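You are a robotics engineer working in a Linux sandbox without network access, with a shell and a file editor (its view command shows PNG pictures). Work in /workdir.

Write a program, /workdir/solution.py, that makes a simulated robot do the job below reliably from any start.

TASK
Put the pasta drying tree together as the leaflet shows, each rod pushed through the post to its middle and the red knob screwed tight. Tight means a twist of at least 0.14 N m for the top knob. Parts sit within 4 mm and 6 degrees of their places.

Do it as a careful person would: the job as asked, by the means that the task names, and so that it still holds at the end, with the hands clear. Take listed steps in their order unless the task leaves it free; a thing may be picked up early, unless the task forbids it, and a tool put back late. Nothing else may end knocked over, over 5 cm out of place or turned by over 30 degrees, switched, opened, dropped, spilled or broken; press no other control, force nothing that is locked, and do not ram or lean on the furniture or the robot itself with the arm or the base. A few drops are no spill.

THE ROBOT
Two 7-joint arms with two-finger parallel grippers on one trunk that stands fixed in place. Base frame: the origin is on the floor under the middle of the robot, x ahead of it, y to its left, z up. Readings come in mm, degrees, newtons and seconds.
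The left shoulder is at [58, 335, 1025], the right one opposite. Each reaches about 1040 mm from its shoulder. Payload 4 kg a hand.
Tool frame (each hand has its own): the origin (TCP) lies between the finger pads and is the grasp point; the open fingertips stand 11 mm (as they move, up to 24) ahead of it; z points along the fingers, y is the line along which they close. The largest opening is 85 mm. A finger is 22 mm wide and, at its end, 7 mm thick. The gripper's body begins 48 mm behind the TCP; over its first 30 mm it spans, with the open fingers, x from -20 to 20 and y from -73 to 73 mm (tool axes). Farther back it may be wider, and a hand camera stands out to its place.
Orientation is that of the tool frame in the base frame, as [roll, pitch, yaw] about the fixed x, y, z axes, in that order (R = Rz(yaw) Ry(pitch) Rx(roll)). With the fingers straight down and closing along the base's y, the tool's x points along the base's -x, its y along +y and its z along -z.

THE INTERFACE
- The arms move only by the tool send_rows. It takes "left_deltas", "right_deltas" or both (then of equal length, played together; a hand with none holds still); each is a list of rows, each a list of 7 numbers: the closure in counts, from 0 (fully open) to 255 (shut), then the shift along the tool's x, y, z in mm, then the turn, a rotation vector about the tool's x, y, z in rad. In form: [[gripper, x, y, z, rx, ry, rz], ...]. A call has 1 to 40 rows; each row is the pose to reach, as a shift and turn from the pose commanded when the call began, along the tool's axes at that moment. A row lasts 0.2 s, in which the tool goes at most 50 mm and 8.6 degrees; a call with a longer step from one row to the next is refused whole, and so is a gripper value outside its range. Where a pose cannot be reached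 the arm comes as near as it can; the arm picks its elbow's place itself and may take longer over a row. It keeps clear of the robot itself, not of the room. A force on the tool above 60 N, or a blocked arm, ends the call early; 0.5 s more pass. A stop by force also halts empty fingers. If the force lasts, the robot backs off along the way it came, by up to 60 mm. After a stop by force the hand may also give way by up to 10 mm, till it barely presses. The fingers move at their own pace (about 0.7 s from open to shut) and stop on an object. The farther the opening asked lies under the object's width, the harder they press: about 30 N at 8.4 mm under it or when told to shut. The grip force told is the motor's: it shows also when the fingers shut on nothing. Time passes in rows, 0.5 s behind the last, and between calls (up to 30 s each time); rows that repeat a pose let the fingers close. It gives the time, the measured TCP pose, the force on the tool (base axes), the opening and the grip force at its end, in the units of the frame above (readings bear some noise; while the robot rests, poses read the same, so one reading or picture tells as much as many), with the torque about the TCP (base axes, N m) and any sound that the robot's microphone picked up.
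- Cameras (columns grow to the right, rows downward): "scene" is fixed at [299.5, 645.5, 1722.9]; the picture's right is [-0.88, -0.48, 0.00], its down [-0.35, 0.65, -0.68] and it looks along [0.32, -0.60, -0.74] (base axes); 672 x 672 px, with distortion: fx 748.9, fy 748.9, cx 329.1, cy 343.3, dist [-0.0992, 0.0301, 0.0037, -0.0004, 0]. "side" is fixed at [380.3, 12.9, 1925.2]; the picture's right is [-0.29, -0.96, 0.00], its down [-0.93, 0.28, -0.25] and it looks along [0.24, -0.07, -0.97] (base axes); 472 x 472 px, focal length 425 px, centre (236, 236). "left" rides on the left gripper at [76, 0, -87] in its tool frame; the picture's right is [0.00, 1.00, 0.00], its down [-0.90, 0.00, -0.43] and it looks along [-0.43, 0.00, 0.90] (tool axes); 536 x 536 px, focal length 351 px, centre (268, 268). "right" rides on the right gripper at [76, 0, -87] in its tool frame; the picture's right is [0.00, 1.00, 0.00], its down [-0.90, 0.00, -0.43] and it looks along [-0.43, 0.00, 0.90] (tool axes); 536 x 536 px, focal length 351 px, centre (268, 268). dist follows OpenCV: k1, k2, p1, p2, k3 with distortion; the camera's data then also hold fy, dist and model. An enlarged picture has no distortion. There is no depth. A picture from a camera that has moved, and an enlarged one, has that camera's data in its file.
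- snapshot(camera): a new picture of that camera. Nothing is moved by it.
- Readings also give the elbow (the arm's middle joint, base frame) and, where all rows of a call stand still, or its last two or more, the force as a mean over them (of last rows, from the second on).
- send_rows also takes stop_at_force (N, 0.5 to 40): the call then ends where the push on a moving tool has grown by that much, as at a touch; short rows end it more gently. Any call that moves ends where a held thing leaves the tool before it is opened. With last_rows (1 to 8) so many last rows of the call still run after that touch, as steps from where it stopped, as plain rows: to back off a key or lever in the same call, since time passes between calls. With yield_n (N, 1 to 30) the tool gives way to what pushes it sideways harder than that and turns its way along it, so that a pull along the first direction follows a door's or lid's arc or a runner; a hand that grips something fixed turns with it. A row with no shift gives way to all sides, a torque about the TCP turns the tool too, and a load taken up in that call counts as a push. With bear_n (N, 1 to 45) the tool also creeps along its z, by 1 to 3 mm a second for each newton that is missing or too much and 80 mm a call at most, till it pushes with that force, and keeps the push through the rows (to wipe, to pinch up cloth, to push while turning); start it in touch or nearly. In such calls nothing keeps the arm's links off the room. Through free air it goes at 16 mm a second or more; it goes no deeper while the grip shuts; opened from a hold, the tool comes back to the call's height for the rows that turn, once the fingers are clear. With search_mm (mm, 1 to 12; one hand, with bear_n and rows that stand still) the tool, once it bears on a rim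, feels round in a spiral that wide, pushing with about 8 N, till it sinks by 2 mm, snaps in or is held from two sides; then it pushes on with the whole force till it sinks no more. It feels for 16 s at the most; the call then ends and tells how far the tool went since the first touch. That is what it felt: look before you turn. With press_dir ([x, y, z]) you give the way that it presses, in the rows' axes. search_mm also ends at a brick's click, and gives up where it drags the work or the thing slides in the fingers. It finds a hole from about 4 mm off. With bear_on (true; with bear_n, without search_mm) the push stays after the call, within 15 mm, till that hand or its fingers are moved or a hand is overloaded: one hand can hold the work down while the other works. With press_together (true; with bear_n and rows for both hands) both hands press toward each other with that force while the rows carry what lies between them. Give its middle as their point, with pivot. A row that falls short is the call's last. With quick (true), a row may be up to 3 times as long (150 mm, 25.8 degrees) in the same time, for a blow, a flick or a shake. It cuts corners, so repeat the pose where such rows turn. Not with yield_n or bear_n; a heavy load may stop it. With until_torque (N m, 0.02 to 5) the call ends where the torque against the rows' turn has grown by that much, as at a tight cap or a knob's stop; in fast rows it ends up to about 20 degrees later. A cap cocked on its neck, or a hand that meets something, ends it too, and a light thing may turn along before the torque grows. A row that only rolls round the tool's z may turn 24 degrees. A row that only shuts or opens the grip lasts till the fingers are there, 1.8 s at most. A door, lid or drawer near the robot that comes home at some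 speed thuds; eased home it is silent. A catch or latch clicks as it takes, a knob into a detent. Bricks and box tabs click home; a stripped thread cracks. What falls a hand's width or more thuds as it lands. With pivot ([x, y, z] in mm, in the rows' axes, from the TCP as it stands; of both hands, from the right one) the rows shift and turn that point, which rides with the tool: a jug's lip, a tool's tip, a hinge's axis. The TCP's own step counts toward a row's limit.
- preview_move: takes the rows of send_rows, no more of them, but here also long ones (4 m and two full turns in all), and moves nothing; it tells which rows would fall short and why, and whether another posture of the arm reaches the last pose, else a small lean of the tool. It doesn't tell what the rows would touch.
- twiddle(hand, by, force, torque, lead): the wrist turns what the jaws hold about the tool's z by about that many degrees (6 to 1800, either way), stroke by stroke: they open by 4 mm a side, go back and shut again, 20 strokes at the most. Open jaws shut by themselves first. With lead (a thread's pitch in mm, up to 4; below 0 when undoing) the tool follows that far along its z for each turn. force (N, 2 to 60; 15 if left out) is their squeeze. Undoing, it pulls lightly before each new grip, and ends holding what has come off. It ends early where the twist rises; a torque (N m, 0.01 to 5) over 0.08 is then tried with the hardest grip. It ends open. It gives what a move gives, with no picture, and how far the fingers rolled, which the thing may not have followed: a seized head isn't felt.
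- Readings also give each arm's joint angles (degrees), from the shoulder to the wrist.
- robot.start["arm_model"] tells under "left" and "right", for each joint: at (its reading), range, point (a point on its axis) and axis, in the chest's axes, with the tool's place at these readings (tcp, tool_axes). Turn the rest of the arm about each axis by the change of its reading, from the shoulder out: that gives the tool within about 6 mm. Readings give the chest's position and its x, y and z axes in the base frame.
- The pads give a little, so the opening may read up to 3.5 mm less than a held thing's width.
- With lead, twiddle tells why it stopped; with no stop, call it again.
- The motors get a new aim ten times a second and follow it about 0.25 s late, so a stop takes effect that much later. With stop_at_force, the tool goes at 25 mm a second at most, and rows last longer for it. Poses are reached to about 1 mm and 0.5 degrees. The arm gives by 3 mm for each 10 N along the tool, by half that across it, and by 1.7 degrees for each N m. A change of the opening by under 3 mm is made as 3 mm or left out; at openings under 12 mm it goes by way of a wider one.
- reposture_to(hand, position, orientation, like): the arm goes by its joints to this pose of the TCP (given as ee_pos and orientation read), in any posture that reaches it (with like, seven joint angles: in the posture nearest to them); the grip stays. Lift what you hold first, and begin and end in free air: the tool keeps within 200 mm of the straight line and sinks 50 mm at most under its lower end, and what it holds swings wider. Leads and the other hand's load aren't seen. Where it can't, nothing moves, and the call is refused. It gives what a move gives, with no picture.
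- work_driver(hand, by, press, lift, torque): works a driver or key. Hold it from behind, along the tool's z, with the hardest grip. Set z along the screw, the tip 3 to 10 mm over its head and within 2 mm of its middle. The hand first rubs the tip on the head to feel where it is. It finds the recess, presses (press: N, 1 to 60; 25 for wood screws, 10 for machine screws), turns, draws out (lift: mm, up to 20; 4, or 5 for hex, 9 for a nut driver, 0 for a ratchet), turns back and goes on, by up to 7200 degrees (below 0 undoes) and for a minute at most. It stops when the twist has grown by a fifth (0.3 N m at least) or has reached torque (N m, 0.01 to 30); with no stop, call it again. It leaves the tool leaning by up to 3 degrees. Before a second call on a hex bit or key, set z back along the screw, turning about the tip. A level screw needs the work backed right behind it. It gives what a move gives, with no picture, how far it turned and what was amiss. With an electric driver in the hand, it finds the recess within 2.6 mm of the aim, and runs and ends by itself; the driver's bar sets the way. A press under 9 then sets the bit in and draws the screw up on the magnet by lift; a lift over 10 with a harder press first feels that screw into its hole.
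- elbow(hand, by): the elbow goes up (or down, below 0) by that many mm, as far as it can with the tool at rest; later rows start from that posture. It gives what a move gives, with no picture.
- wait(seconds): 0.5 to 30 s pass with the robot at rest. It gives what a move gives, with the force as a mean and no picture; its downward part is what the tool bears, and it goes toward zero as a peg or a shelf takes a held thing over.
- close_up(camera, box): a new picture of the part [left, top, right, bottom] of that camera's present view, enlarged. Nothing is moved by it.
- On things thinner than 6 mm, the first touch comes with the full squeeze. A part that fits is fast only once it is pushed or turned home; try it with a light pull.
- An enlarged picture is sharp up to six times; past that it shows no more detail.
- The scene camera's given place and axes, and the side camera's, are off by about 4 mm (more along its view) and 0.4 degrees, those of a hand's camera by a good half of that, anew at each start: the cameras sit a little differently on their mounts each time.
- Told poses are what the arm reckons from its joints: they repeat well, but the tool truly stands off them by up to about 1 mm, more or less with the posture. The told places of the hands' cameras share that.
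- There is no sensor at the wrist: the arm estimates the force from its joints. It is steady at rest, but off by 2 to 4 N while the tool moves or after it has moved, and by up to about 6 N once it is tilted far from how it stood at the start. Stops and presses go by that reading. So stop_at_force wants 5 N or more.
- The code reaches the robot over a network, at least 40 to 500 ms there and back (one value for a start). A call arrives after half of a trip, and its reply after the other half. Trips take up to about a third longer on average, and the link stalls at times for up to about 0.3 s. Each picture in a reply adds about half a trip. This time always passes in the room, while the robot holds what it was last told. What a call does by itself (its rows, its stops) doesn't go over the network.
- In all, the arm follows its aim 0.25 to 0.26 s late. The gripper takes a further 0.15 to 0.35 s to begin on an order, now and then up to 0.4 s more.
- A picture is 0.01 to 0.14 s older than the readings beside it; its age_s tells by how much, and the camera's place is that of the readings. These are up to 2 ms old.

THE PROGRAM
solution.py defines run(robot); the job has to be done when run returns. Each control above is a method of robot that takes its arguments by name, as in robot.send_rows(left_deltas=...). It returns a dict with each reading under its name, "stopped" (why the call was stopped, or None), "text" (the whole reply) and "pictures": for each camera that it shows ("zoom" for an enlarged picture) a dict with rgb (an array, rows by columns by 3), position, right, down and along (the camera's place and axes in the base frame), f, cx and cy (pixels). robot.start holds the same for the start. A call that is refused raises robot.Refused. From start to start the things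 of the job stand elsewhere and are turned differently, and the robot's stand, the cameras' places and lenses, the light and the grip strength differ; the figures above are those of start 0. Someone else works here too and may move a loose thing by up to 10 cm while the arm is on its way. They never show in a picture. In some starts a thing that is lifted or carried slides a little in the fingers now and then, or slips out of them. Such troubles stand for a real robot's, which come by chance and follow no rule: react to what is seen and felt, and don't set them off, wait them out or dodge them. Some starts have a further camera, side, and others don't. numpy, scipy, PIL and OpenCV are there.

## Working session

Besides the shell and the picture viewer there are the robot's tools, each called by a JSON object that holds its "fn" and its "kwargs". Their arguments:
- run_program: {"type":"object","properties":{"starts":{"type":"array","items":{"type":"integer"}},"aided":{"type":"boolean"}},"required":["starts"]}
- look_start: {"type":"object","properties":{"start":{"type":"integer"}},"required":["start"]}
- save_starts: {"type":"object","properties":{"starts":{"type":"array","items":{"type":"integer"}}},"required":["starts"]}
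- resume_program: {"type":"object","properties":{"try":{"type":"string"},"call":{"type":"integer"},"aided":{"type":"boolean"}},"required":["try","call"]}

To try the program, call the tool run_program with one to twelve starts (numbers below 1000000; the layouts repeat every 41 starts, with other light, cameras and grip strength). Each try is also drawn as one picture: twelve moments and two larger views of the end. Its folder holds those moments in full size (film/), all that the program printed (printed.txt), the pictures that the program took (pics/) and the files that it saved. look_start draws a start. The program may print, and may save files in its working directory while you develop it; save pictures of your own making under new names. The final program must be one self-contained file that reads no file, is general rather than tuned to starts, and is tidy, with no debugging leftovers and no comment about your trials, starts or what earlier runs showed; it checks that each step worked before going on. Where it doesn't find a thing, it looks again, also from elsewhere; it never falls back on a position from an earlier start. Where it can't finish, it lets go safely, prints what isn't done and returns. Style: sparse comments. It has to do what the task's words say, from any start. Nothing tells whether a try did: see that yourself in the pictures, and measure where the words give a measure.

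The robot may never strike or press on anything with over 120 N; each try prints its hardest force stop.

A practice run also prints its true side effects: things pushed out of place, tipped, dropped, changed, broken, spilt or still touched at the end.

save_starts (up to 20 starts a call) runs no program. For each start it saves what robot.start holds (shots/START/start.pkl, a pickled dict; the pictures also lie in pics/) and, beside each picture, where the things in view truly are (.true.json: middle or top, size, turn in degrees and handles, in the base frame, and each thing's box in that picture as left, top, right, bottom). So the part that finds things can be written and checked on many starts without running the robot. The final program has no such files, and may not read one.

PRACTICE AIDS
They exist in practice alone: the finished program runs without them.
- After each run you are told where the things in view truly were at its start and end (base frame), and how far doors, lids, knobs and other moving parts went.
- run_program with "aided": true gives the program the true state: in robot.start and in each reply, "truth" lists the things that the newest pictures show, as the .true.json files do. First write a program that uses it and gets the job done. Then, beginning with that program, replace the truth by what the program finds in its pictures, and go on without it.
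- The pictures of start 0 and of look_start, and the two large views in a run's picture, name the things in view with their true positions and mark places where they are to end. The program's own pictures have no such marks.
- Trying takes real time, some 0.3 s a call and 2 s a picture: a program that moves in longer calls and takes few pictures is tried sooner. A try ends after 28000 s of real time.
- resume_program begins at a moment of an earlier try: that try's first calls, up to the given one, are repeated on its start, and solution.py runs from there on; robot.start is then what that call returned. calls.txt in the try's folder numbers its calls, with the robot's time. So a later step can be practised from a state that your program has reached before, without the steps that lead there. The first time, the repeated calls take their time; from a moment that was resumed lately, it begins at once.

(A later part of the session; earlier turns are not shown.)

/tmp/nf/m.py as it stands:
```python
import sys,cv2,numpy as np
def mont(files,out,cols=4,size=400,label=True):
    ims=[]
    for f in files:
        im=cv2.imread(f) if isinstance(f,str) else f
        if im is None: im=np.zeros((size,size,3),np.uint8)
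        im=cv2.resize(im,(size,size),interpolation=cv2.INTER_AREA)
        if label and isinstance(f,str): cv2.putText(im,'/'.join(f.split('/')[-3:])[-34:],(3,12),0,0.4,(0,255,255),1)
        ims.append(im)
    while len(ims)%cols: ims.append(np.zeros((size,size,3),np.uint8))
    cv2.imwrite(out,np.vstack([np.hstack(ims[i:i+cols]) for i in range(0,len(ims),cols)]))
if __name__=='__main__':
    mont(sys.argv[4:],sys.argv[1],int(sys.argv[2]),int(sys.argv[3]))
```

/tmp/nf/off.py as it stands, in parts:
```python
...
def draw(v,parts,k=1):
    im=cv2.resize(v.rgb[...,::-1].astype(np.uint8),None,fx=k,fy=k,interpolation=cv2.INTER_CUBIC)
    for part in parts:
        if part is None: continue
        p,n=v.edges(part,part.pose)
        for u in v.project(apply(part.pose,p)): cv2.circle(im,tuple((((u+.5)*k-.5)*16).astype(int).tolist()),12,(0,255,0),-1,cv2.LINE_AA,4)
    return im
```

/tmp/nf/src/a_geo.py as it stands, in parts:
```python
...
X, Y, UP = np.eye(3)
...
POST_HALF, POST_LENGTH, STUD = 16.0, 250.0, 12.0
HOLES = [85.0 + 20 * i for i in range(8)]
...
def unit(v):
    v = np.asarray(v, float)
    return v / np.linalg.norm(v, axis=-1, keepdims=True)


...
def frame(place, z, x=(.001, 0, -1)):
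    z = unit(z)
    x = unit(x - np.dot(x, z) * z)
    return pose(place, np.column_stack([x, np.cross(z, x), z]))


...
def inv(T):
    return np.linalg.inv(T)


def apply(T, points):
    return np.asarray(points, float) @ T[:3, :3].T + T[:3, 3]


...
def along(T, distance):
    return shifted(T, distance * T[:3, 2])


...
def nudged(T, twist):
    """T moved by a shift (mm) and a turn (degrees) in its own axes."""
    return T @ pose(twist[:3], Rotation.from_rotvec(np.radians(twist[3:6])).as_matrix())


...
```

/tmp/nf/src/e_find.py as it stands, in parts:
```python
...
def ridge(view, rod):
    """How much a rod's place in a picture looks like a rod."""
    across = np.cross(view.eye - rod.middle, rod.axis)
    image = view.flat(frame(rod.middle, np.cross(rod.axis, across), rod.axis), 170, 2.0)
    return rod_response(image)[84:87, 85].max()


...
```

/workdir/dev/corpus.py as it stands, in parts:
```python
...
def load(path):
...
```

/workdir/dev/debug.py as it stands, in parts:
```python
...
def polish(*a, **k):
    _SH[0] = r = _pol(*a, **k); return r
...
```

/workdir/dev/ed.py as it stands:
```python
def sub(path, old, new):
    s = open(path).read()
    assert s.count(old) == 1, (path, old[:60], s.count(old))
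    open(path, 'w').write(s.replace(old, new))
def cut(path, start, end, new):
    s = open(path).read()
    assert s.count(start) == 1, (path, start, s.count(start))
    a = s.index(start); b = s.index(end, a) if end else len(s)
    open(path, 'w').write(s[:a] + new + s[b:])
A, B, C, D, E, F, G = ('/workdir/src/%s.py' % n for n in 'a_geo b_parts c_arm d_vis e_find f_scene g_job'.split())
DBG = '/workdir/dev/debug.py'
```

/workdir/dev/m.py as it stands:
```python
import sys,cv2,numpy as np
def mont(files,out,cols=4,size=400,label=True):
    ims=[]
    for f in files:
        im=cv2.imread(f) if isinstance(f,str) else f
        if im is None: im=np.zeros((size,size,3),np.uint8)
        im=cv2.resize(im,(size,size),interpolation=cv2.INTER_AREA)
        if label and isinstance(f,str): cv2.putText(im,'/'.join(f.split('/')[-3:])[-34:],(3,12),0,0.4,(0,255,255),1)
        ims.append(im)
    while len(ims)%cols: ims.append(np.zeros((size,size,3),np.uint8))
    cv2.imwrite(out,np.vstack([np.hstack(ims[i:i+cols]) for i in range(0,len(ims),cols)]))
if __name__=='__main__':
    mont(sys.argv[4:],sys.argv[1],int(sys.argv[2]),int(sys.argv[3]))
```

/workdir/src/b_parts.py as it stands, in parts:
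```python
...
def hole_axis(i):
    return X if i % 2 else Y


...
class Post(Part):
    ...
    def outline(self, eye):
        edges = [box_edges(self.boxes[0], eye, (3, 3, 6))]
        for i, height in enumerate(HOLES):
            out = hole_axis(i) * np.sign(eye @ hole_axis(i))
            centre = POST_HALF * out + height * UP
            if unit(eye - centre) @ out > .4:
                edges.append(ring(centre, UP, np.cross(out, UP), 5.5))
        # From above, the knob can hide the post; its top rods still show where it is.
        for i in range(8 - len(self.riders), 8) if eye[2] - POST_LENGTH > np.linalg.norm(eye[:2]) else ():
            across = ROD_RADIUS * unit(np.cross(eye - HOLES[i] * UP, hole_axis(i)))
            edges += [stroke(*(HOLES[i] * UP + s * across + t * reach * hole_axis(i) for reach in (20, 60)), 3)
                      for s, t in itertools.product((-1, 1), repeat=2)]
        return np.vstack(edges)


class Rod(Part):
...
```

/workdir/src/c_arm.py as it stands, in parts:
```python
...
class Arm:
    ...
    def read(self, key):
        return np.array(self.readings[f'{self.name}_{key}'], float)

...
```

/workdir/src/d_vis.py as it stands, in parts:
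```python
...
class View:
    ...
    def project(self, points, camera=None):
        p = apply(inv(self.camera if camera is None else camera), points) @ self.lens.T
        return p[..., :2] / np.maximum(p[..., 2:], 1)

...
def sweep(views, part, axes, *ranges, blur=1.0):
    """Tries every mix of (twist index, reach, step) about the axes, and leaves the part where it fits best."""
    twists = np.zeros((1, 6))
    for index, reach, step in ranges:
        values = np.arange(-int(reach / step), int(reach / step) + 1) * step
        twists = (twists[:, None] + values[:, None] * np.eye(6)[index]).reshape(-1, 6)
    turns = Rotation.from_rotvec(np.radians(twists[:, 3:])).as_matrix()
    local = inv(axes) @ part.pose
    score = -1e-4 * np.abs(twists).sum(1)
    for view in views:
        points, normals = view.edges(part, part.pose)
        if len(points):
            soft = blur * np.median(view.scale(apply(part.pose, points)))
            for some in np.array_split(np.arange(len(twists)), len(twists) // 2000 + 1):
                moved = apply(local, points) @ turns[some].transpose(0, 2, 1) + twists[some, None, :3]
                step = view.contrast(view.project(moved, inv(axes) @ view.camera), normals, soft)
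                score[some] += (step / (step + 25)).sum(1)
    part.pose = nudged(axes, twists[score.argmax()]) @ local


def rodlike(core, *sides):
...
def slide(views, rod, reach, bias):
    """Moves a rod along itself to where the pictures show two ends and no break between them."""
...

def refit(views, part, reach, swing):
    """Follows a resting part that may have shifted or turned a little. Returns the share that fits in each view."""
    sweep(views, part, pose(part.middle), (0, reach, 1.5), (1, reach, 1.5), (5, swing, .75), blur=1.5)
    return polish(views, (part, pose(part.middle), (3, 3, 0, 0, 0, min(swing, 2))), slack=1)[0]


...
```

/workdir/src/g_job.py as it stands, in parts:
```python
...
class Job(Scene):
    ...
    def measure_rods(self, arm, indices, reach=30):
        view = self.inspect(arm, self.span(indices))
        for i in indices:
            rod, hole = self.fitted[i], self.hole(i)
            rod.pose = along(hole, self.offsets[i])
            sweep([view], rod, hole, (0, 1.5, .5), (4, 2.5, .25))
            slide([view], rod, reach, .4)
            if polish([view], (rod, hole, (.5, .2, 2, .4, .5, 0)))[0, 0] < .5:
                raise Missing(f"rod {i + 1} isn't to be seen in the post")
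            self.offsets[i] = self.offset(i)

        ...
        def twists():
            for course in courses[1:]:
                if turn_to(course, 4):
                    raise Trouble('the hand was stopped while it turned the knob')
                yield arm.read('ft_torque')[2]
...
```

View /tmp/a.png

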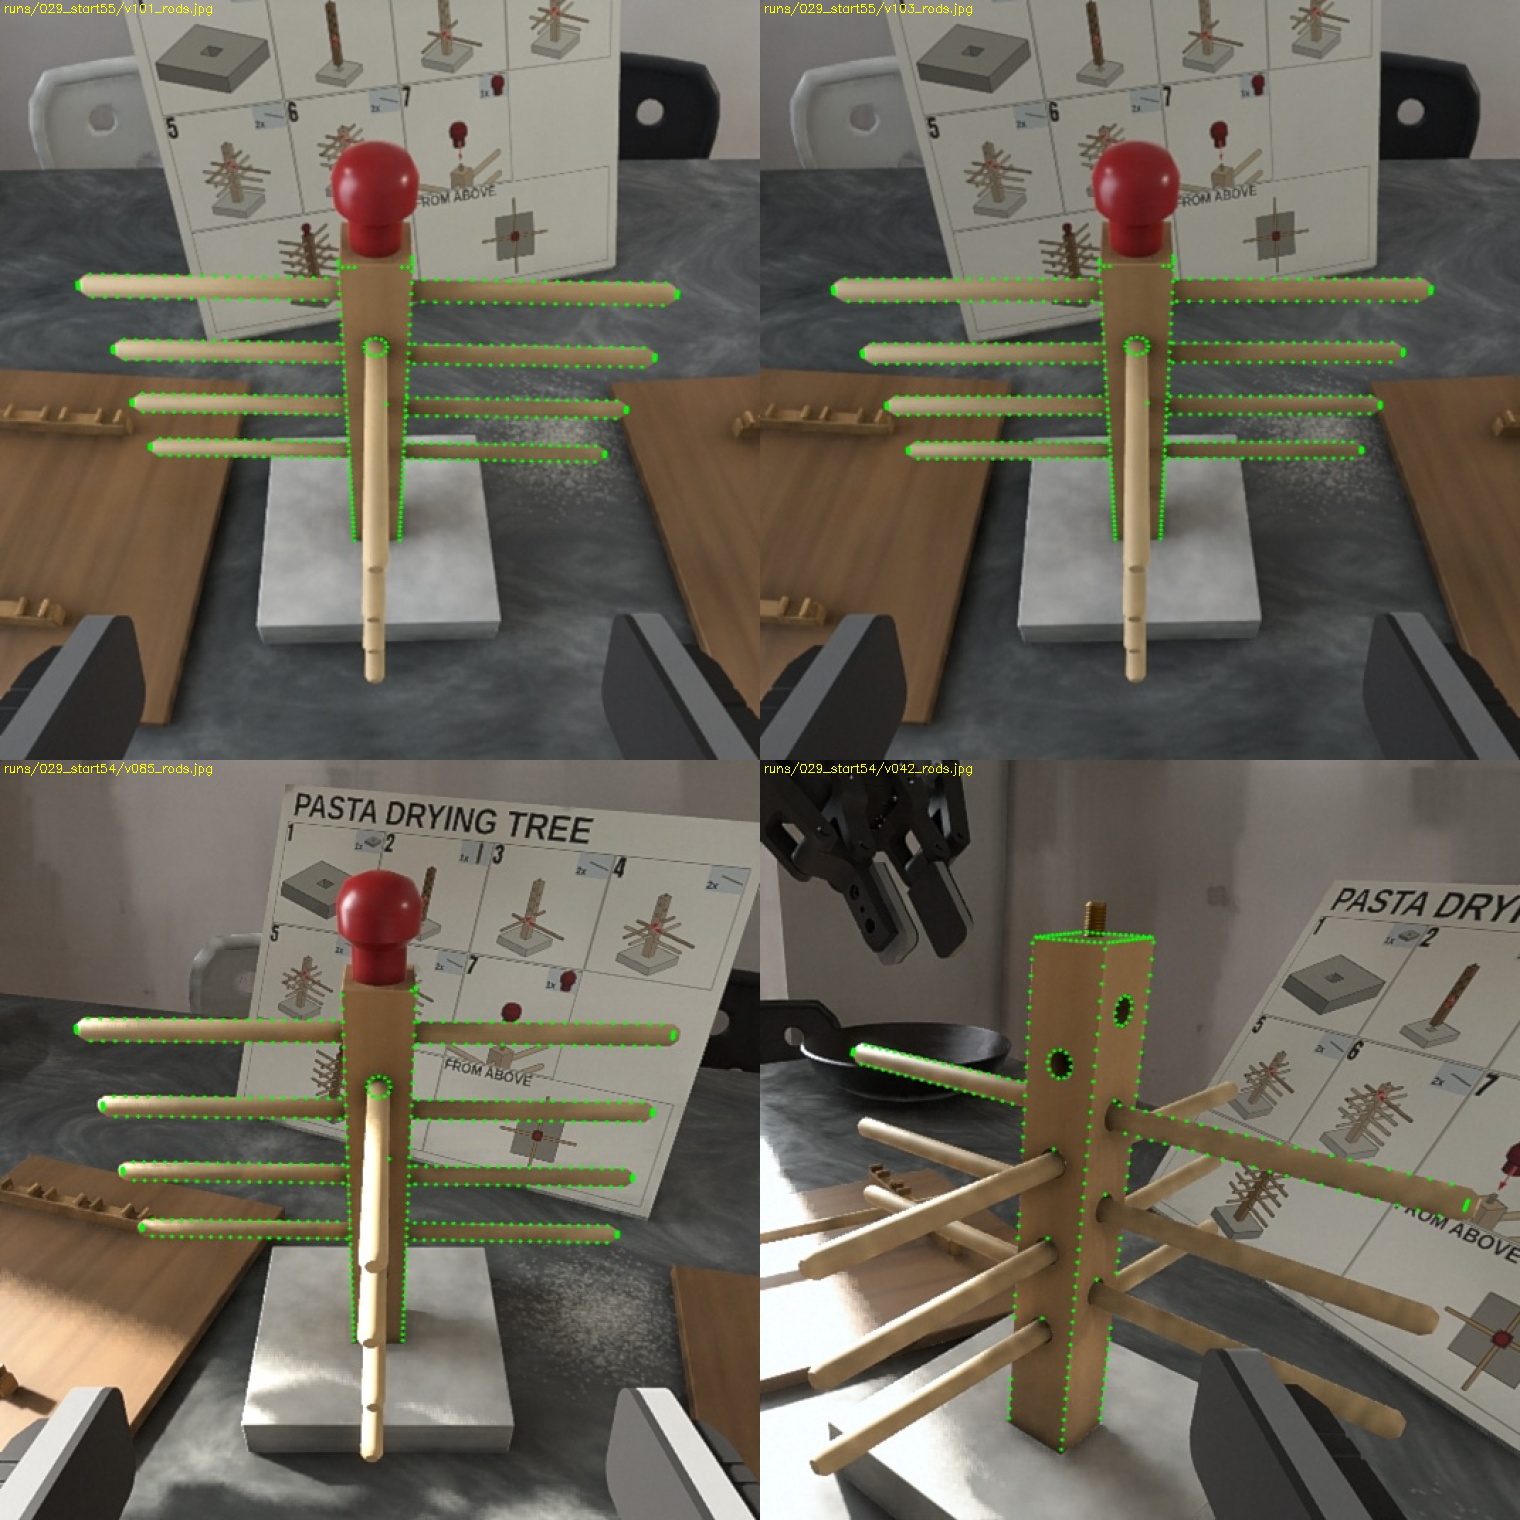

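```bash
cd /workdir/dev && cat t_meas.py; cat off.py | head -40; cat > t_off.py <<'P'
from corpus import *
files = sorted(glob.glob('/workdir/runs/02[6-9]*/d*_rods.pkl'))
def hole(post, i): return post.pose @ frame(HOLES[i] * UP, hole_axis(i))
def old(view, rod, H):
    sweep([view], rod, H, (0, 1.5, .5), (4, 2.5, .25)); slide([view], rod, 30, .4)
    return polish([view], (rod, H, (.5, .2, 2, .4, .5, 0)))[0, 0]
def mk(yaw, tl, lat=.2, sw=True):
    def f(view, rod, H):
        sweep([view], rod, H, (0, 1.5, .5), (3, 4, .5)) if sw else sweep([view], rod, H, (0, 1.5, .5), (4, 2.5, .25))
        slide([view], rod, 30, .4)
        if not sw:
            rod.pose = along(H, (rod.middle - H[:3, 3]) @ H[:3, 2])
        return polish([view], (rod, H, (.5, lat, 2, yaw, tl, 0)))[0, 0]
    return f
V = {'old': old, 'yaw1 .2': mk(1, .2), 'yaw1 .1': mk(1, .1), 'yaw1 .4': mk(1, .4), 'yaw1 .2 lat1': mk(1, .2, 1), 'ns 1.5 .15': mk(1.5, .15, .2, False), 'ns 1 .2': mk(1, .2, .2, False),'ns 1 .2 lat1': mk(1, .2, 1, False)}
res = {k: [] for k in V}; names = []
for f in files:
    d = load(f); post = d['parts'][0]; view = d['views'][0] if d['views'] else None
    tp = d['truth'].get('drilled post')
    if not view or not tp or tp[0]['tilt']: continue
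    for i, rod in zip(d['idx'], d['parts'][1:]):
        H = hole(post, i)
        ts = [np.array(t['centre']) for t in d['truth'].get('drying rod', []) if abs(t['centre'][2] - H[2, 3]) < 3]
        if not ts: continue
        true = (ts[0] - tp[0]['centre']) * [1, 1, 0] @ H[:3, 2]
        if abs(true) > 12: continue
        ray = unit(H[:3, 3] - view.eye)
        names.append((f[14:-9], i, true, np.degrees(np.arcsin(-ray[2])), np.degrees(np.arcsin(abs(ray @ H[:3, 2])))))
        for k, fn in V.items():
            rod.pose = H
            s = fn(view, rod, H)
            res[k].append(((rod.middle - H[:3, 3]) @ H[:3, 2] - true, s))
np.set_printoptions(precision=2, suppress=True, linewidth=200)
print(len(names))
for k in V:
    r = np.array(res[k]); print(f'{k:14s} rms {np.sqrt((r[:, 0] ** 2).mean()):.2f} >1.5: {(abs(r[:, 0]) > 1.5).sum()} >2: {(abs(r[:, 0]) > 2).sum()} max {abs(r[:, 0]).max():.1f} share {r[:, 1].mean():.2f} min {r[:, 1].min():.2f}')
E = np.array([[e for e, s in res[k]] for k in V]).T
for n, e in zip(names, E):
    if abs(e).max() > 2: print(n[0], n[1], np.round(n[2:], 0), e)
P
python3 t_off.py
```

```text
from corpus import *
import itertools
cases = []
for f in sorted(glob.glob('/workdir/runs/024_*/d*_rods.pkl')):
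    d = load(f); v = d['views'][0]; post = d['parts'][0]
    tp = d['truth'].get('drilled post')
    if not tp: continue
    for i, rod in zip(d['idx'], d['parts'][1:]):
        hole = post.pose @ frame(HOLES[i] * UP, hole_axis(i))
        ts = [np.array(t['centre']) for t in d['truth'].get('drying rod', []) if abs(t['centre'][2] - hole[2, 3]) < 6]
        if not ts: continue
        true = (ts[0] - tp[0]['centre']) @ hole[:3, 2]
        s = unit(hole[:3, 3] - v.eye)
        cases.append((d['path'], v, post, rod, hole, true, np.degrees(np.arcsin(abs(s @ hole[:3, 2]))), -np.degrees(np.arcsin(s[2]))))
print(len(cases))
def meas(v, post, rod, hole, prior, sw, spread):
    rod.pose = along(hole, prior)
    sweep([v], rod, hole, *sw)
    slide(v, rod, 30, .3)
    hub = along(rod.pose, (hole[:3, 3] - rod.middle) @ rod.axis)
    sh = polish([v], (rod, hub, spread))[0, 0]
    return (rod.middle - hole[:3, 3]) @ hole[:3, 2], sh
res = []
for sw, spread in (
    (((0, 1.5, .5), (4, 2, .25)), (.5, .2, 2, .2, .5, 0)),
    (((0, 1.5, .5), (4, 2, .25)), (.5, .2, 2, 1.2, .25, 0)),
    (((0, 1.5, .5), (3, 3, .4)), (.5, .2, 2, 1.2, .25, 0)),
    (((0, 1.5, .5), (3, 3, .5), (4, .5, .5)), (.5, .5, 2, 1.5, .3, 0)),
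    (((0, 1.5, .5), (3, 3, .5), (4, 1, .5)), (.7, .7, 3, 1.5, .6, 0))):
    r = np.array([meas(v, post, rod, hole, true * (abs(true) > 10), sw, spread) + (true,) for _, v, post, rod, hole, true, *_ in cases])
    e = r[:, 0] - r[:, 2]; res.append(np.c_[e, r[:, 1]])
    print(spread, 'rms', np.sqrt(np.mean(np.minimum(e ** 2, 16))).round(2), 'worst', np.sort(np.abs(e))[-6:], 'share', np.sort(r[:, 1])[:5])
for c, *r in zip(cases, *res):
    if max(abs(x[0]) for x in r) > 1.7: print(c[0], 'true %.1f obl %.0f el %.0f' % c[5:], *r)
import json,glob,os,sys,time
for f in sorted(glob.glob('/workdir/src/[a-z]_*.py')): exec(compile(open(f).read(),f,'exec'))
from m import mont
np.set_printoptions(precision=2,suppress=True,linewidth=170)
class FA:
    def __init__(s,name): s.name=name; s.mount=np.eye(4); s.pose=np.eye(4)
    def blocks(s): return placed(s.pose,hand_blocks(85))
def pic(path):
    c=json.load(open(path[:-4]+'.json')); c={k:(np.array(v) if isinstance(v,list) else v) for k,v in c.items()}
    c['rgb']=cv2.imread(path)[...,::-1].copy(); return c
def views(run):
    log=json.load(open(run+'/log.json')); P=[pic(p) for p in sorted(glob.glob(run+'/pics/*.png')) if '/000_' not in p]
    arms={n:FA(n) for n in('left','right')}; out=[]; T=[]
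    for e in log:
        p=min(P,key=lambda p:np.abs(p['position']-e['pos']).sum()+abs(p['f']-e['f'])); a=arms[e['arm']]; a.pose=np.array(e['pose'])
        v=View(p,a,[a]); v.tag=e['tag']; out.append(v)
        for t in e['truth']:
            if not any(u['name']==t['name'] and u['centre']==t['centre'] for u in T): T.append(t)
    return out,T
def draw(v,parts,k=1):
    im=cv2.resize(v.rgb[...,::-1].astype(np.uint8),None,fx=k,fy=k,interpolation=cv2.INTER_CUBIC)
    for part in parts:
        if part is None: continue
        p,n=v.edges(part,part.pose)
        for u in v.project(apply(part.pose,p)): cv2.circle(im,tuple((((u+.5)*k-.5)*16).astype(int).tolist()),12,(0,255,0),-1,cv2.LINE_AA,4)
    return im
357
old            rms 1.15 >1.5: 49 >2: 23 max 6.0 share 0.87 min 0.48
yaw1 .2        rms 1.16 >1.5: 29 >2: 15 max 10.0 share 0.88 min 0.56
yaw1 .1        rms 1.16 >1.5: 29 >2: 13 max 10.0 share 0.87 min 0.54
yaw1 .4        rms 1.14 >1.5: 33 >2: 14 max 7.8 share 0.88 min 0.56
yaw1 .2 lat1   rms 1.08 >1.5: 22 >2: 12 max 10.0 share 0.89 min 0.51
ns 1.5 .15     rms 0.93 >1.5: 22 >2: 9 max 4.7 share 0.87 min 0.53
ns 1 .2        rms 0.95 >1.5: 21 >2: 12 max 4.8 share 0.88 min 0.53
ns 1 .2 lat1   rms 0.86 >1.5: 17 >2: 9 max 4.3 share 0.90 min 0.52
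026_start0/d079 0 [ 0. 28.  0.] [-2.07 -0.98 -0.98 -1.   -0.63 -1.04 -1.15 -0.84]
026_start1/d031 3 [-4. 16. 32.] [1.88 3.87 3.06 4.68 4.03 3.04 3.17 1.55]
026_start15/d031 1 [-7. 17. 49.] [4.91 7.61 8.7  6.26 4.77 4.46 4.85 4.26]
026_start15/d042 3 [-1. 45.  0.] [2.59 1.24 1.23 1.33 1.24 1.21 1.27 1.23]
026_start15/d084 4 [ 1. 16.  1.] [-1.7  -2.69 -2.79 -2.52 -2.1  -0.31 -0.36 -1.01]
026_start15/d084 6 [-1. 10.  1.] [2.19 1.77 1.85 1.71 1.66 1.96 2.04 1.9 ]
026_start15/d086 4 [ 1. 17.  0.] [-2.05 -0.47 -0.57 -0.4  -0.52 -1.65 -1.74 -1.58]
026_start15/d086 6 [-1. 10.  1.] [2.92 0.96 0.94 1.01 0.9  2.8  2.78 2.67]
026_start15/d091 0 [ 1. 28.  1.] [-1.69 -2.09 -1.67 -1.94 -1.94  0.09  0.08 -0.71]
026_start15/d091 2 [ 1. 22.  1.] [-0.53 -2.07 -2.18 -1.85 -1.83 -1.22 -1.36 -0.65]
026_start15/d091 4 [ 1. 17.  1.] [-2.14 -2.32 -2.23 -2.41 -2.27 -0.25 -0.29 -1.27]
027_start45/d062 7 [-1. 21. 13.] [0.51 1.88 1.75 2.01 1.79 1.68 1.74 1.68]
027_start46/d054 7 [-0. 16. 33.] [1.88 2.4  2.04 2.82 2.6  2.3  2.4  2.34]
027_start49/d023 1 [-10.  17.  48.] [ 6.02 10.01 10.01  7.79 10.    2.76  3.11  3.52]
027_start49/d040 4 [ 4. 21. 14.] [-3.91 -3.56 -3.59 -3.53 -3.59 -3.71 -3.76 -3.77]
027_start49/d050 6 [ 6. 21. 15.] [-3.91 -3.7  -3.72 -3.7  -3.71 -3.86 -3.82 -3.92]
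027_start50/d071 3 [ 2. 34. 13.] [-2.68  0.81  0.74  0.99  0.78  0.7   0.67  0.63]
027_start50/d072 0 [ 1. 28.  1.] [2.02 0.12 0.12 0.08 0.07 0.34 0.54 0.44]
027_start50/d073 3 [ 2. 34. 13.] [-2.78  0.61  0.57  0.67  0.6   0.52  0.48  0.47]
027_start50/d075 3 [ 2. 34. 12.] [-2.61  0.74  0.66  0.85  0.69  0.62  0.64  0.56]
028_start43/d071 1 [ 1. 28.  0.] [-3.21 -0.78 -0.78 -0.77 -1.2  -1.04 -1.25 -1.31]
028_start43/d071 5 [ 1. 17.  0.] [-2.08 -0.79 -0.71 -0.96 -0.8  -0.88 -1.16 -1.17]
028_start46/d059 7 [-0. 16. 33.] [0.72 3.16 2.57 3.71 3.36 0.84 0.76 0.73]
029_start44/d031 3 [-2. 16. 32.] [3.94 4.66 4.56 4.79 4.74 4.74 4.68 4.22]
029_start54/d041 5 [ 0. 16. 33.] [2.44 3.35 3.3  3.43 3.45 3.65 3.49 3.01]
029_start54/d084 1 [ 2. 39.  0.] [-0.98 -2.19 -2.19 -2.18 -1.93  0.12  0.05 -0.39]
029_start54/d084 3 [ 3. 34.  0.] [-3.28 -1.89 -1.86 -1.96 -1.64 -1.91 -2.   -1.51]
029_start54/d084 5 [ 3. 29.  0.] [-3.13 -2.01 -1.94 -2.18 -2.01 -1.98 -2.12 -2.1 ]
029_start55/d100 1 [ 0. 51.  0.] [-2.52 -0.6  -0.6  -0.57 -0.58 -0.67 -0.73 -0.68]
029_start55/d100 3 [-1. 47.  0.] [-2.46 -0.53 -0.56 -0.52 -0.61 -0.77 -0.82 -0.72]
029_start55/d100 7 [ 0. 38.  0.] [-2.63 -0.66 -0.64 -0.61 -0.73 -0.95 -1.05 -0.94]
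```

```bash
cd /workdir/dev && cat > t_ends.py <<'P'
from corpus import *
def hole(post, i): return post.pose @ frame(HOLES[i] * UP, hole_axis(i))
cases = [('027_start49/d040', 4), ('027_start49/d050', 6), ('029_start44/d031', 3), ('026_start15/d086', 6), ('029_start54/d084', 5), ('029_start54/d041', 5), ('026_start15/d031', 1), ('027_start46/d054', 7)]
rows = []
for name, i in cases:
    d = load(f'/workdir/runs/{name}_rods.pkl'); post = d['parts'][0]; view = d['views'][0]; rod = d['parts'][1 + list(d['idx']).index(i)]
    H = hole(post, i); rod.pose = H
    sweep([view], rod, H, (0, 1.5, .5), (4, 2.5, .25)); slide([view], rod, 30, .4)
    rod.pose = along(H, (rod.middle - H[:3, 3]) @ H[:3, 2]); polish([view], (rod, H, (.5, 1, 2, 1, .2, 0)))
    im = draw(view, [rod, post], 4); tiles = [cv2.resize(im, (300, 300), interpolation=cv2.INTER_AREA)]
    for s in (-140, 0, 140):
        u = (view.project(apply(rod.pose, s * UP)) + .5) * 4
        tiles.append(cv2.getRectSubPix(im, (240, 300), tuple(u.tolist())) if s else cv2.resize(cv2.getRectSubPix(im, (480, 600), tuple(u.tolist())), (240, 300)))
    cv2.putText(tiles[0], name, (0, 12), 0, .5, (0, 255, 255)); rows.append(np.hstack(tiles))
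cv2.imwrite('/tmp/a.png', np.hstack([np.vstack(rows[:4]), np.vstack(rows[4:])]))
P
python3 t_ends.py
```

```text
(no output)
```

View /tmp/a.png

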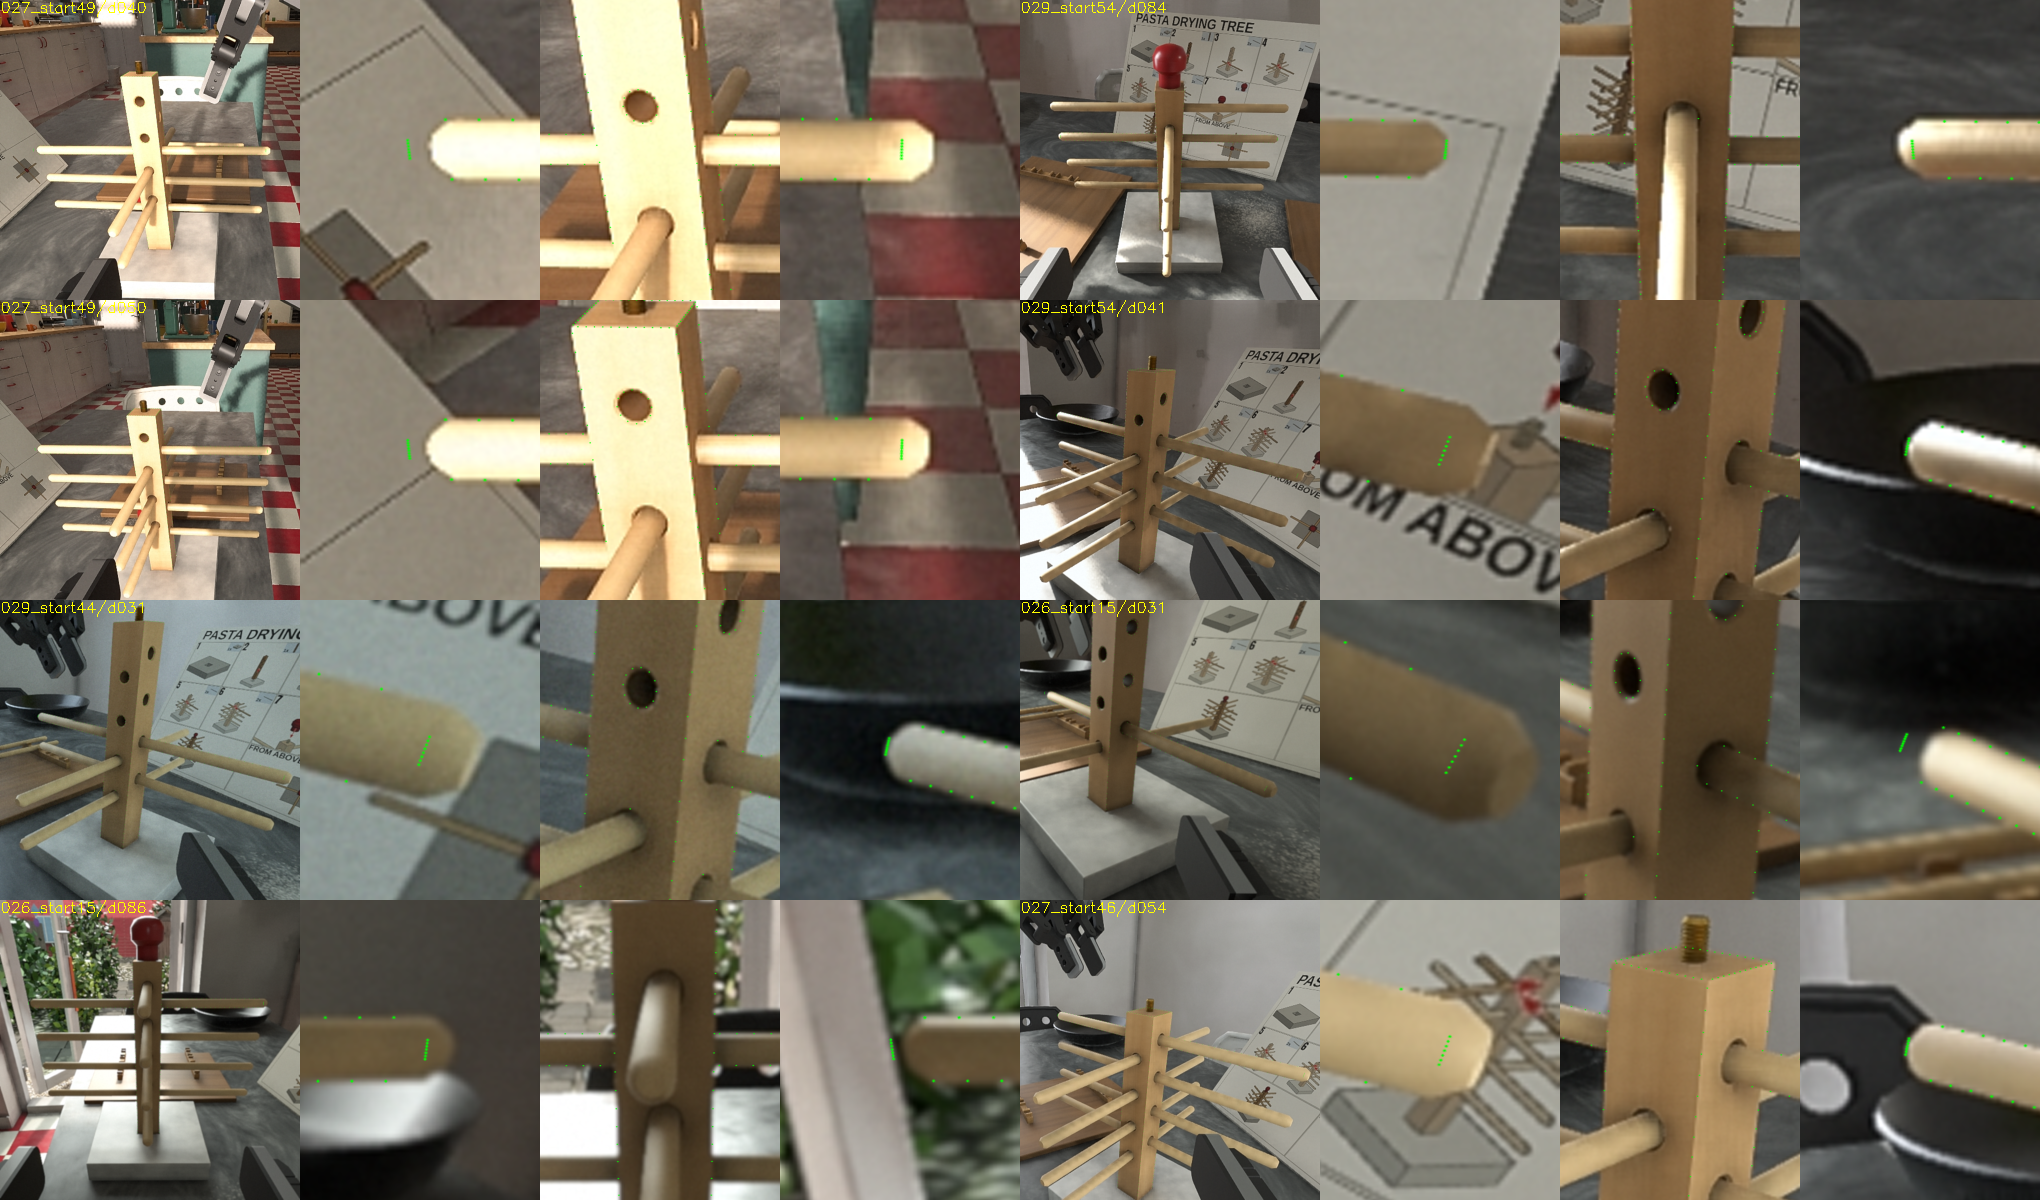

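```bash
cd /workdir/dev && python3 - <<'P'
s=open('t_off.py').read()
a=s.index('def mk('); b=s.index('res = {')
s=s[:a]+'''def mk(yaw, tl, lat, reaches, fine=0, ax=5, reset=True):
    def f(view, rod, H):
        sweep([view], rod, H, (0, 1.5, .5), (4, 2.5, .25))
        slide([view], rod, 30, .4)
        if fine: sweep([view], rod, rod.pose, (2, fine, .5))
        if reset: rod.pose = along(H, (rod.middle - H[:3, 3]) @ H[:3, 2])
        return polish([view], (rod, H, (.5, lat, ax, yaw, tl, 0)), reaches=reaches)[0, 0]
    return f
R0, R1, R2 = (2.5, 1.5, 1), (5, 3, 1.5, 1), (7, 5, 3, 1.5, 1)
V = {'old': old, 'a': mk(1, .2, 1, R0, 5), 'b': mk(1, .2, 1, R1), 'c': mk(1, .2, 1, R2), 'd': mk(1, .2, 1, R1, 5), 'e': mk(1.5, .3, 1.5, R1, 5), 'f': mk(1.5, .3, 1.5, R2), 'g': mk(1, .2, .5, R2)}
'''+s[b:]
open('t_off.py','w').write(s)
P
python3 t_off.py
```

```text
357
old            rms 1.15 >1.5: 49 >2: 23 max 6.0 share 0.87 min 0.48
a              rms 0.74 >1.5: 8 >2: 2 max 5.7 share 0.90 min 0.52
b              rms 0.73 >1.5: 10 >2: 4 max 3.3 share 0.90 min 0.60
c              rms 0.75 >1.5: 11 >2: 4 max 4.7 share 0.90 min 0.60
d              rms 0.77 >1.5: 10 >2: 4 max 5.7 share 0.90 min 0.60
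e              rms 0.77 >1.5: 11 >2: 3 max 5.7 share 0.90 min 0.60
f              rms 0.75 >1.5: 14 >2: 2 max 4.6 share 0.90 min 0.54
g              rms 0.78 >1.5: 11 >2: 4 max 4.9 share 0.89 min 0.55
026_start0/d079 0 [ 0. 28.  0.] [-2.07 -0.8  -0.8  -0.8  -0.8  -0.79 -0.8  -0.81]
026_start15/d031 1 [-7. 17. 49.] [ 4.91  0.15  3.25  0.21 -2.04 -2.16  0.05  0.38]
026_start15/d042 3 [-1. 45.  0.] [2.59 1.14 1.15 1.15 1.15 1.15 1.16 1.17]
026_start15/d084 6 [-1. 10.  1.] [2.19 2.08 2.05 2.05 2.08 2.02 1.95 2.15]
026_start15/d086 4 [ 1. 17.  0.] [-2.05  0.69 -1.74 -1.74  0.72 -0.58 -0.53 -1.77]
026_start15/d086 6 [-1. 10.  1.] [ 2.92 -0.49  2.94  2.94 -0.5  -0.53  2.85  3.  ]
026_start15/d091 4 [ 1. 17.  1.] [-2.14 -1.3  -1.31 -1.33 -1.34 -1.28 -1.27 -0.38]
027_start49/d023 1 [-10.  17.  48.] [ 6.02  0.56  0.62  0.62 -1.41 -1.41  0.56  0.65]
027_start49/d040 4 [ 4. 21. 14.] [-3.91  1.25  1.24  1.25  1.25  1.28  1.28  1.32]
027_start49/d050 6 [ 6. 21. 15.] [-3.91  0.52  0.51  0.49  0.53  0.63  0.6   0.52]
027_start50/d071 3 [ 2. 34. 13.] [-2.68  0.69  0.67  0.68  0.68  0.75  0.74  0.72]
027_start50/d072 0 [ 1. 28.  1.] [2.02 0.37 0.37 0.37 0.36 0.34 0.35 0.42]
027_start50/d073 3 [ 2. 34. 13.] [-2.78  0.51  0.52  0.51  0.53  0.59  0.59  0.52]
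027_start50/d075 3 [ 2. 34. 12.] [-2.61  0.62  0.63  0.63  0.61  0.69  0.68  0.64]
028_start43/d071 1 [ 1. 28.  0.] [-3.21 -1.64 -1.65 -1.66 -1.63 -1.69 -1.67 -1.35]
028_start43/d071 5 [ 1. 17.  0.] [-2.08 -1.08 -1.09 -1.09 -1.08 -1.04 -1.06 -1.09]
028_start46/d080 7 [ 0. 11. 45.] [-0.75 -5.71 -0.83 -0.82 -5.72 -5.69 -0.88 -0.79]
028_start48/d086 2 [ 1. 23. 14.] [-1.52 -1.19 -1.2  -4.69 -1.19 -1.13 -4.57 -4.87]
029_start44/d031 3 [-2. 16. 32.] [ 3.94 -0.36 -0.33 -0.35 -0.34 -0.42 -0.41 -0.15]
029_start54/d041 5 [ 0. 16. 33.] [ 2.44 -0.99 -0.98 -0.98 -0.99 -1.06 -1.05 -0.79]
029_start54/d084 3 [ 3. 34.  0.] [-3.28 -0.07 -1.41 -1.41 -1.4  -0.67 -0.72 -1.7 ]
029_start54/d084 5 [ 3. 29.  0.] [-3.13  0.04 -2.05 -2.03 -2.01 -1.62 -1.59 -2.09]
029_start55/d100 1 [ 0. 51.  0.] [-2.52 -0.66 -0.66 -0.66 -0.66 -0.66 -0.66 -0.67]
029_start55/d100 3 [-1. 47.  0.] [-2.46 -0.7  -0.7  -0.7  -0.7  -0.7  -0.7  -0.7 ]
029_start55/d100 7 [ 0. 38.  0.] [-2.63 -0.91 -0.91 -0.91 -0.91 -0.92 -0.92 -0.91]
```

```bash
cd /workdir/dev && python3 - <<'P'
from ed import *
sub(D, "    part.pose = nudged(axes, twists[score.argmax()]) @ local\n", "    part.pose = nudged(axes, twists[score.argmax()]) @ local\n    return score.max()\n")
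sub(B, "            centre = POST_HALF * out + height * UP", "            centre = (POST_HALF - 1) * out + height * UP")
s=open('t_off.py').read()
a=s.index('R0, R1, R2 ='); b=s.index('res = {')
s=s[:a]+'''R0, R1 = (2.5, 1.5, 1), (4, 2.5, 1.5, 1)
def multi(starts, reaches, spread, blur=1.0):
    def f(view, rod, H):
        sweep([view], rod, H, (0, 1.5, .5), (4, 2.5, .25))
        slide([view], rod, 30, .4)
        level = along(H, (rod.middle - H[:3, 3]) @ H[:3, 2]); fits = []
        for s in starts:
            rod.pose = along(level, s)
            sh = polish([view], (rod, H, spread), reaches=reaches)[0, 0]
            fits.append((sweep([view], rod, H, blur=blur), sh, rod.pose))
        _, sh, rod.pose = max(fits, key=lambda f: f[0])
        return sh
    return f
S = (.5, 1, 5, 1, .2, 0)
V = {'a': mk(1, .2, 1, R0, 5), 'b': mk(1, .2, 1, (5, 3, 1.5, 1)), 'm0': multi((0, -4, 4), R0, S), 'm1': multi((0, -4, 4), R1, S), 'm2': multi((0, -3, 3), R1, S), 'm3': multi((0, -4, 4), R1, (.5, 1.5, 5, 1.5, .3, 0))}
'''+s[b:]
s=s.replace("abs(e).max() > 2:", "abs(e).max() > 1.6:")
open('t_off.py','w').write(s)
P
python3 t_off.py
```

```text
357
a              rms 0.74 >1.5: 8 >2: 2 max 5.7 share 0.90 min 0.52
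b              rms 0.73 >1.5: 10 >2: 4 max 3.3 share 0.90 min 0.60
m0             rms 0.73 >1.5: 10 >2: 4 max 3.7 share 0.90 min 0.52
m1             rms 0.72 >1.5: 8 >2: 3 max 3.7 share 0.90 min 0.60
m2             rms 0.74 >1.5: 10 >2: 4 max 3.7 share 0.90 min 0.60
m3             rms 0.71 >1.5: 11 >2: 1 max 2.9 share 0.90 min 0.61
026_start11/d018 0 [ 2. 16. 32.] [-1.84 -1.84 -1.83 -1.85 -1.85 -1.96]
026_start15/d031 1 [-7. 17. 49.] [ 0.15  3.25  0.16  0.16  3.25 -0.03]
026_start15/d084 6 [-1. 10.  1.] [2.08 2.05 2.15 2.06 2.06 1.96]
026_start15/d086 4 [ 1. 17.  0.] [ 0.69 -1.74 -1.72  0.79 -1.75 -0.56]
026_start15/d086 6 [-1. 10.  1.] [-0.49  2.94  2.94  2.95  2.95  2.85]
027_start45/d062 7 [-1. 21. 13.] [1.7  1.69 1.71 1.7  1.71 1.7 ]
027_start51/d026 2 [ 0. 22.  1.] [-1.55 -1.54 -1.6  -1.55 -1.55 -1.51]
028_start43/d071 1 [ 1. 28.  0.] [-1.64 -1.65 -1.14 -1.15 -1.15 -1.14]
028_start46/d023 1 [ 0. 16. 33.] [-1.33 -1.33 -3.69 -3.7  -3.68 -1.41]
028_start46/d079 2 [ 2. 22.  0.] [-1.53 -1.53 -1.55 -1.54 -1.54 -1.61]
028_start46/d080 7 [ 0. 11. 45.] [-5.71 -0.83 -0.82 -0.83 -0.89 -0.76]
029_start44/d069 2 [ 1. 22.  0.] [-0.13 -0.42  2.26 -0.46 -0.4   1.87]
029_start54/d084 5 [ 3. 29.  0.] [ 0.04 -2.05  0.    0.11  0.1  -1.66]
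```

```bash
cd /workdir/dev && python3 - <<'P'
from ed import *
sub(D, '''def refit(views, part, reach, swing):''', '''def fit_threaded(view, rod, hole, reach):
    """Fits a rod that sits in a hole, where it lies level if it is balanced. Returns the share that fits."""
    sweep([view], rod, hole, (0, 1.5, .5), (4, 2.5, .25))
    slide([view], rod, reach, .4)
    offset = apply(inv(hole), rod.middle)[2]
    start, fits = along(hole, offset) if abs(offset) < POST_HALF else rod.pose, []
    for shift in (0, -4, 4):
        rod.pose = along(start, shift)
        shares = polish([view], (rod, hole, (.5, 1.5, 5, 1.5, .3, 0)), reaches=(4, 2.5, 1.5, 1))
        fits.append((sweep([view], rod, hole), shares[0, 0], rod.pose))
    _, best, rod.pose = max(fits, key=lambda fit: fit[0])
    return best


def refit(views, part, reach, swing):''')
sub(G, '''            sweep([view], rod, hole, (0, 1.5, .5), (4, 2.5, .25))
            slide([view], rod, reach, .4)
            if polish([view], (rod, hole, (.5, .2, 2, .4, .5, 0)))[0, 0] < .5:
''', '''            if fit_threaded(view, rod, hole, reach) < .5:
''')
P
cat > t_fp.py <<'P'
from corpus import *
files = sorted(glob.glob('/workdir/runs/02[6-9]*/d*_rods.pkl'))
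def hole(post, i): return post.pose @ frame(HOLES[i] * UP, hole_axis(i))
def old(view, rod, H, reach):
    sweep([view], rod, H, (0, 1.5, .5), (4, 2.5, .25)); slide([view], rod, reach, .4)
    return polish([view], (rod, H, (.5, .2, 2, .4, .5, 0)))[0, 0]
neg, pos = [], []
for f in files:
    d = load(f); post = d['parts'][0]; view = d['views'][0] if d['views'] else None
    tp = d['truth'].get('drilled post')
    if not view or not tp or not d['idx']: continue
    i = d['idx'][0]; rod = d['parts'][1]
    if len(d['idx']) == 1 and i < 6 and not any(abs(t['centre'][2] - hole(post, i + 2)[2, 3]) < 6 for t in d['truth'].get('drying rod', [])):
        H = hole(post, i + 2); r = []
        for fn in (old, fit_threaded):
            g = Rod(H); r += [fn(view, g, H, 156), ridge(view, g)]
        neg.append(r)
    H = hole(post, i)
    ts = [np.array(t['centre']) for t in d['truth'].get('drying rod', []) if abs(t['centre'][2] - H[2, 3]) < 6]
    if ts:
        true = (ts[0] - tp[0]['centre']) * [1, 1, 0] @ H[:3, 2]; r = []
        for fn in (old, fit_threaded):
            rod.pose = along(H, true + (abs(true) > 12) * 5); r += [fn(view, rod, H, 30), apply(inv(H), rod.middle)[2] - true]
        pos.append(r + [ridge(view, rod)])
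        if abs(true) > 12: print(f[14:], round(true), np.round(r, 2))
neg, pos = np.array(neg), np.array(pos)
print('neg', len(neg), np.sort(neg[:, 0])[-8:], np.sort(neg[:, 2])[-8:], np.sort(neg[:, 3])[-8:])
print('pos', len(pos), np.sort(pos[:, 0])[:8], np.sort(pos[:, 2])[:8], np.sort(pos[:, 4])[:8])
P
python3 t_fp.py
```

```text
026_start15/d041_rods.pkl -23 [0.9  1.33 0.92 1.51]
026_start15/d052_rods.pkl -22 [0.97 0.99 0.97 1.01]
026_start15/d063_rods.pkl -18 [0.88 0.6  0.89 0.51]
neg 110 [0.48 0.48 0.49 0.49 0.5  0.5  0.52 0.52] [0.47 0.48 0.5  0.51 0.52 0.53 0.54 0.67] [0.07 0.08 0.08 0.08 0.09 0.09 0.11 0.2 ]
pos 201 [0.55 0.57 0.59 0.61 0.64 0.68 0.69 0.69] [0.61 0.62 0.64 0.68 0.72 0.72 0.73 0.73] [0.36 0.37 0.4  0.41 0.41 0.44 0.46 0.47]
```

```bash
cd /workdir/dev && cat >> t_fp.py <<'P'
print('sum', np.sort(neg[:, 2] + neg[:, 3])[-5:], np.sort(pos[:, 2] + pos[:, 4])[:5])
P
python3 t_fp.py | tail -1
```

```text
sum [0.53 0.54 0.6  0.62 0.67] [1.13 1.14 1.14 1.18 1.18]
```

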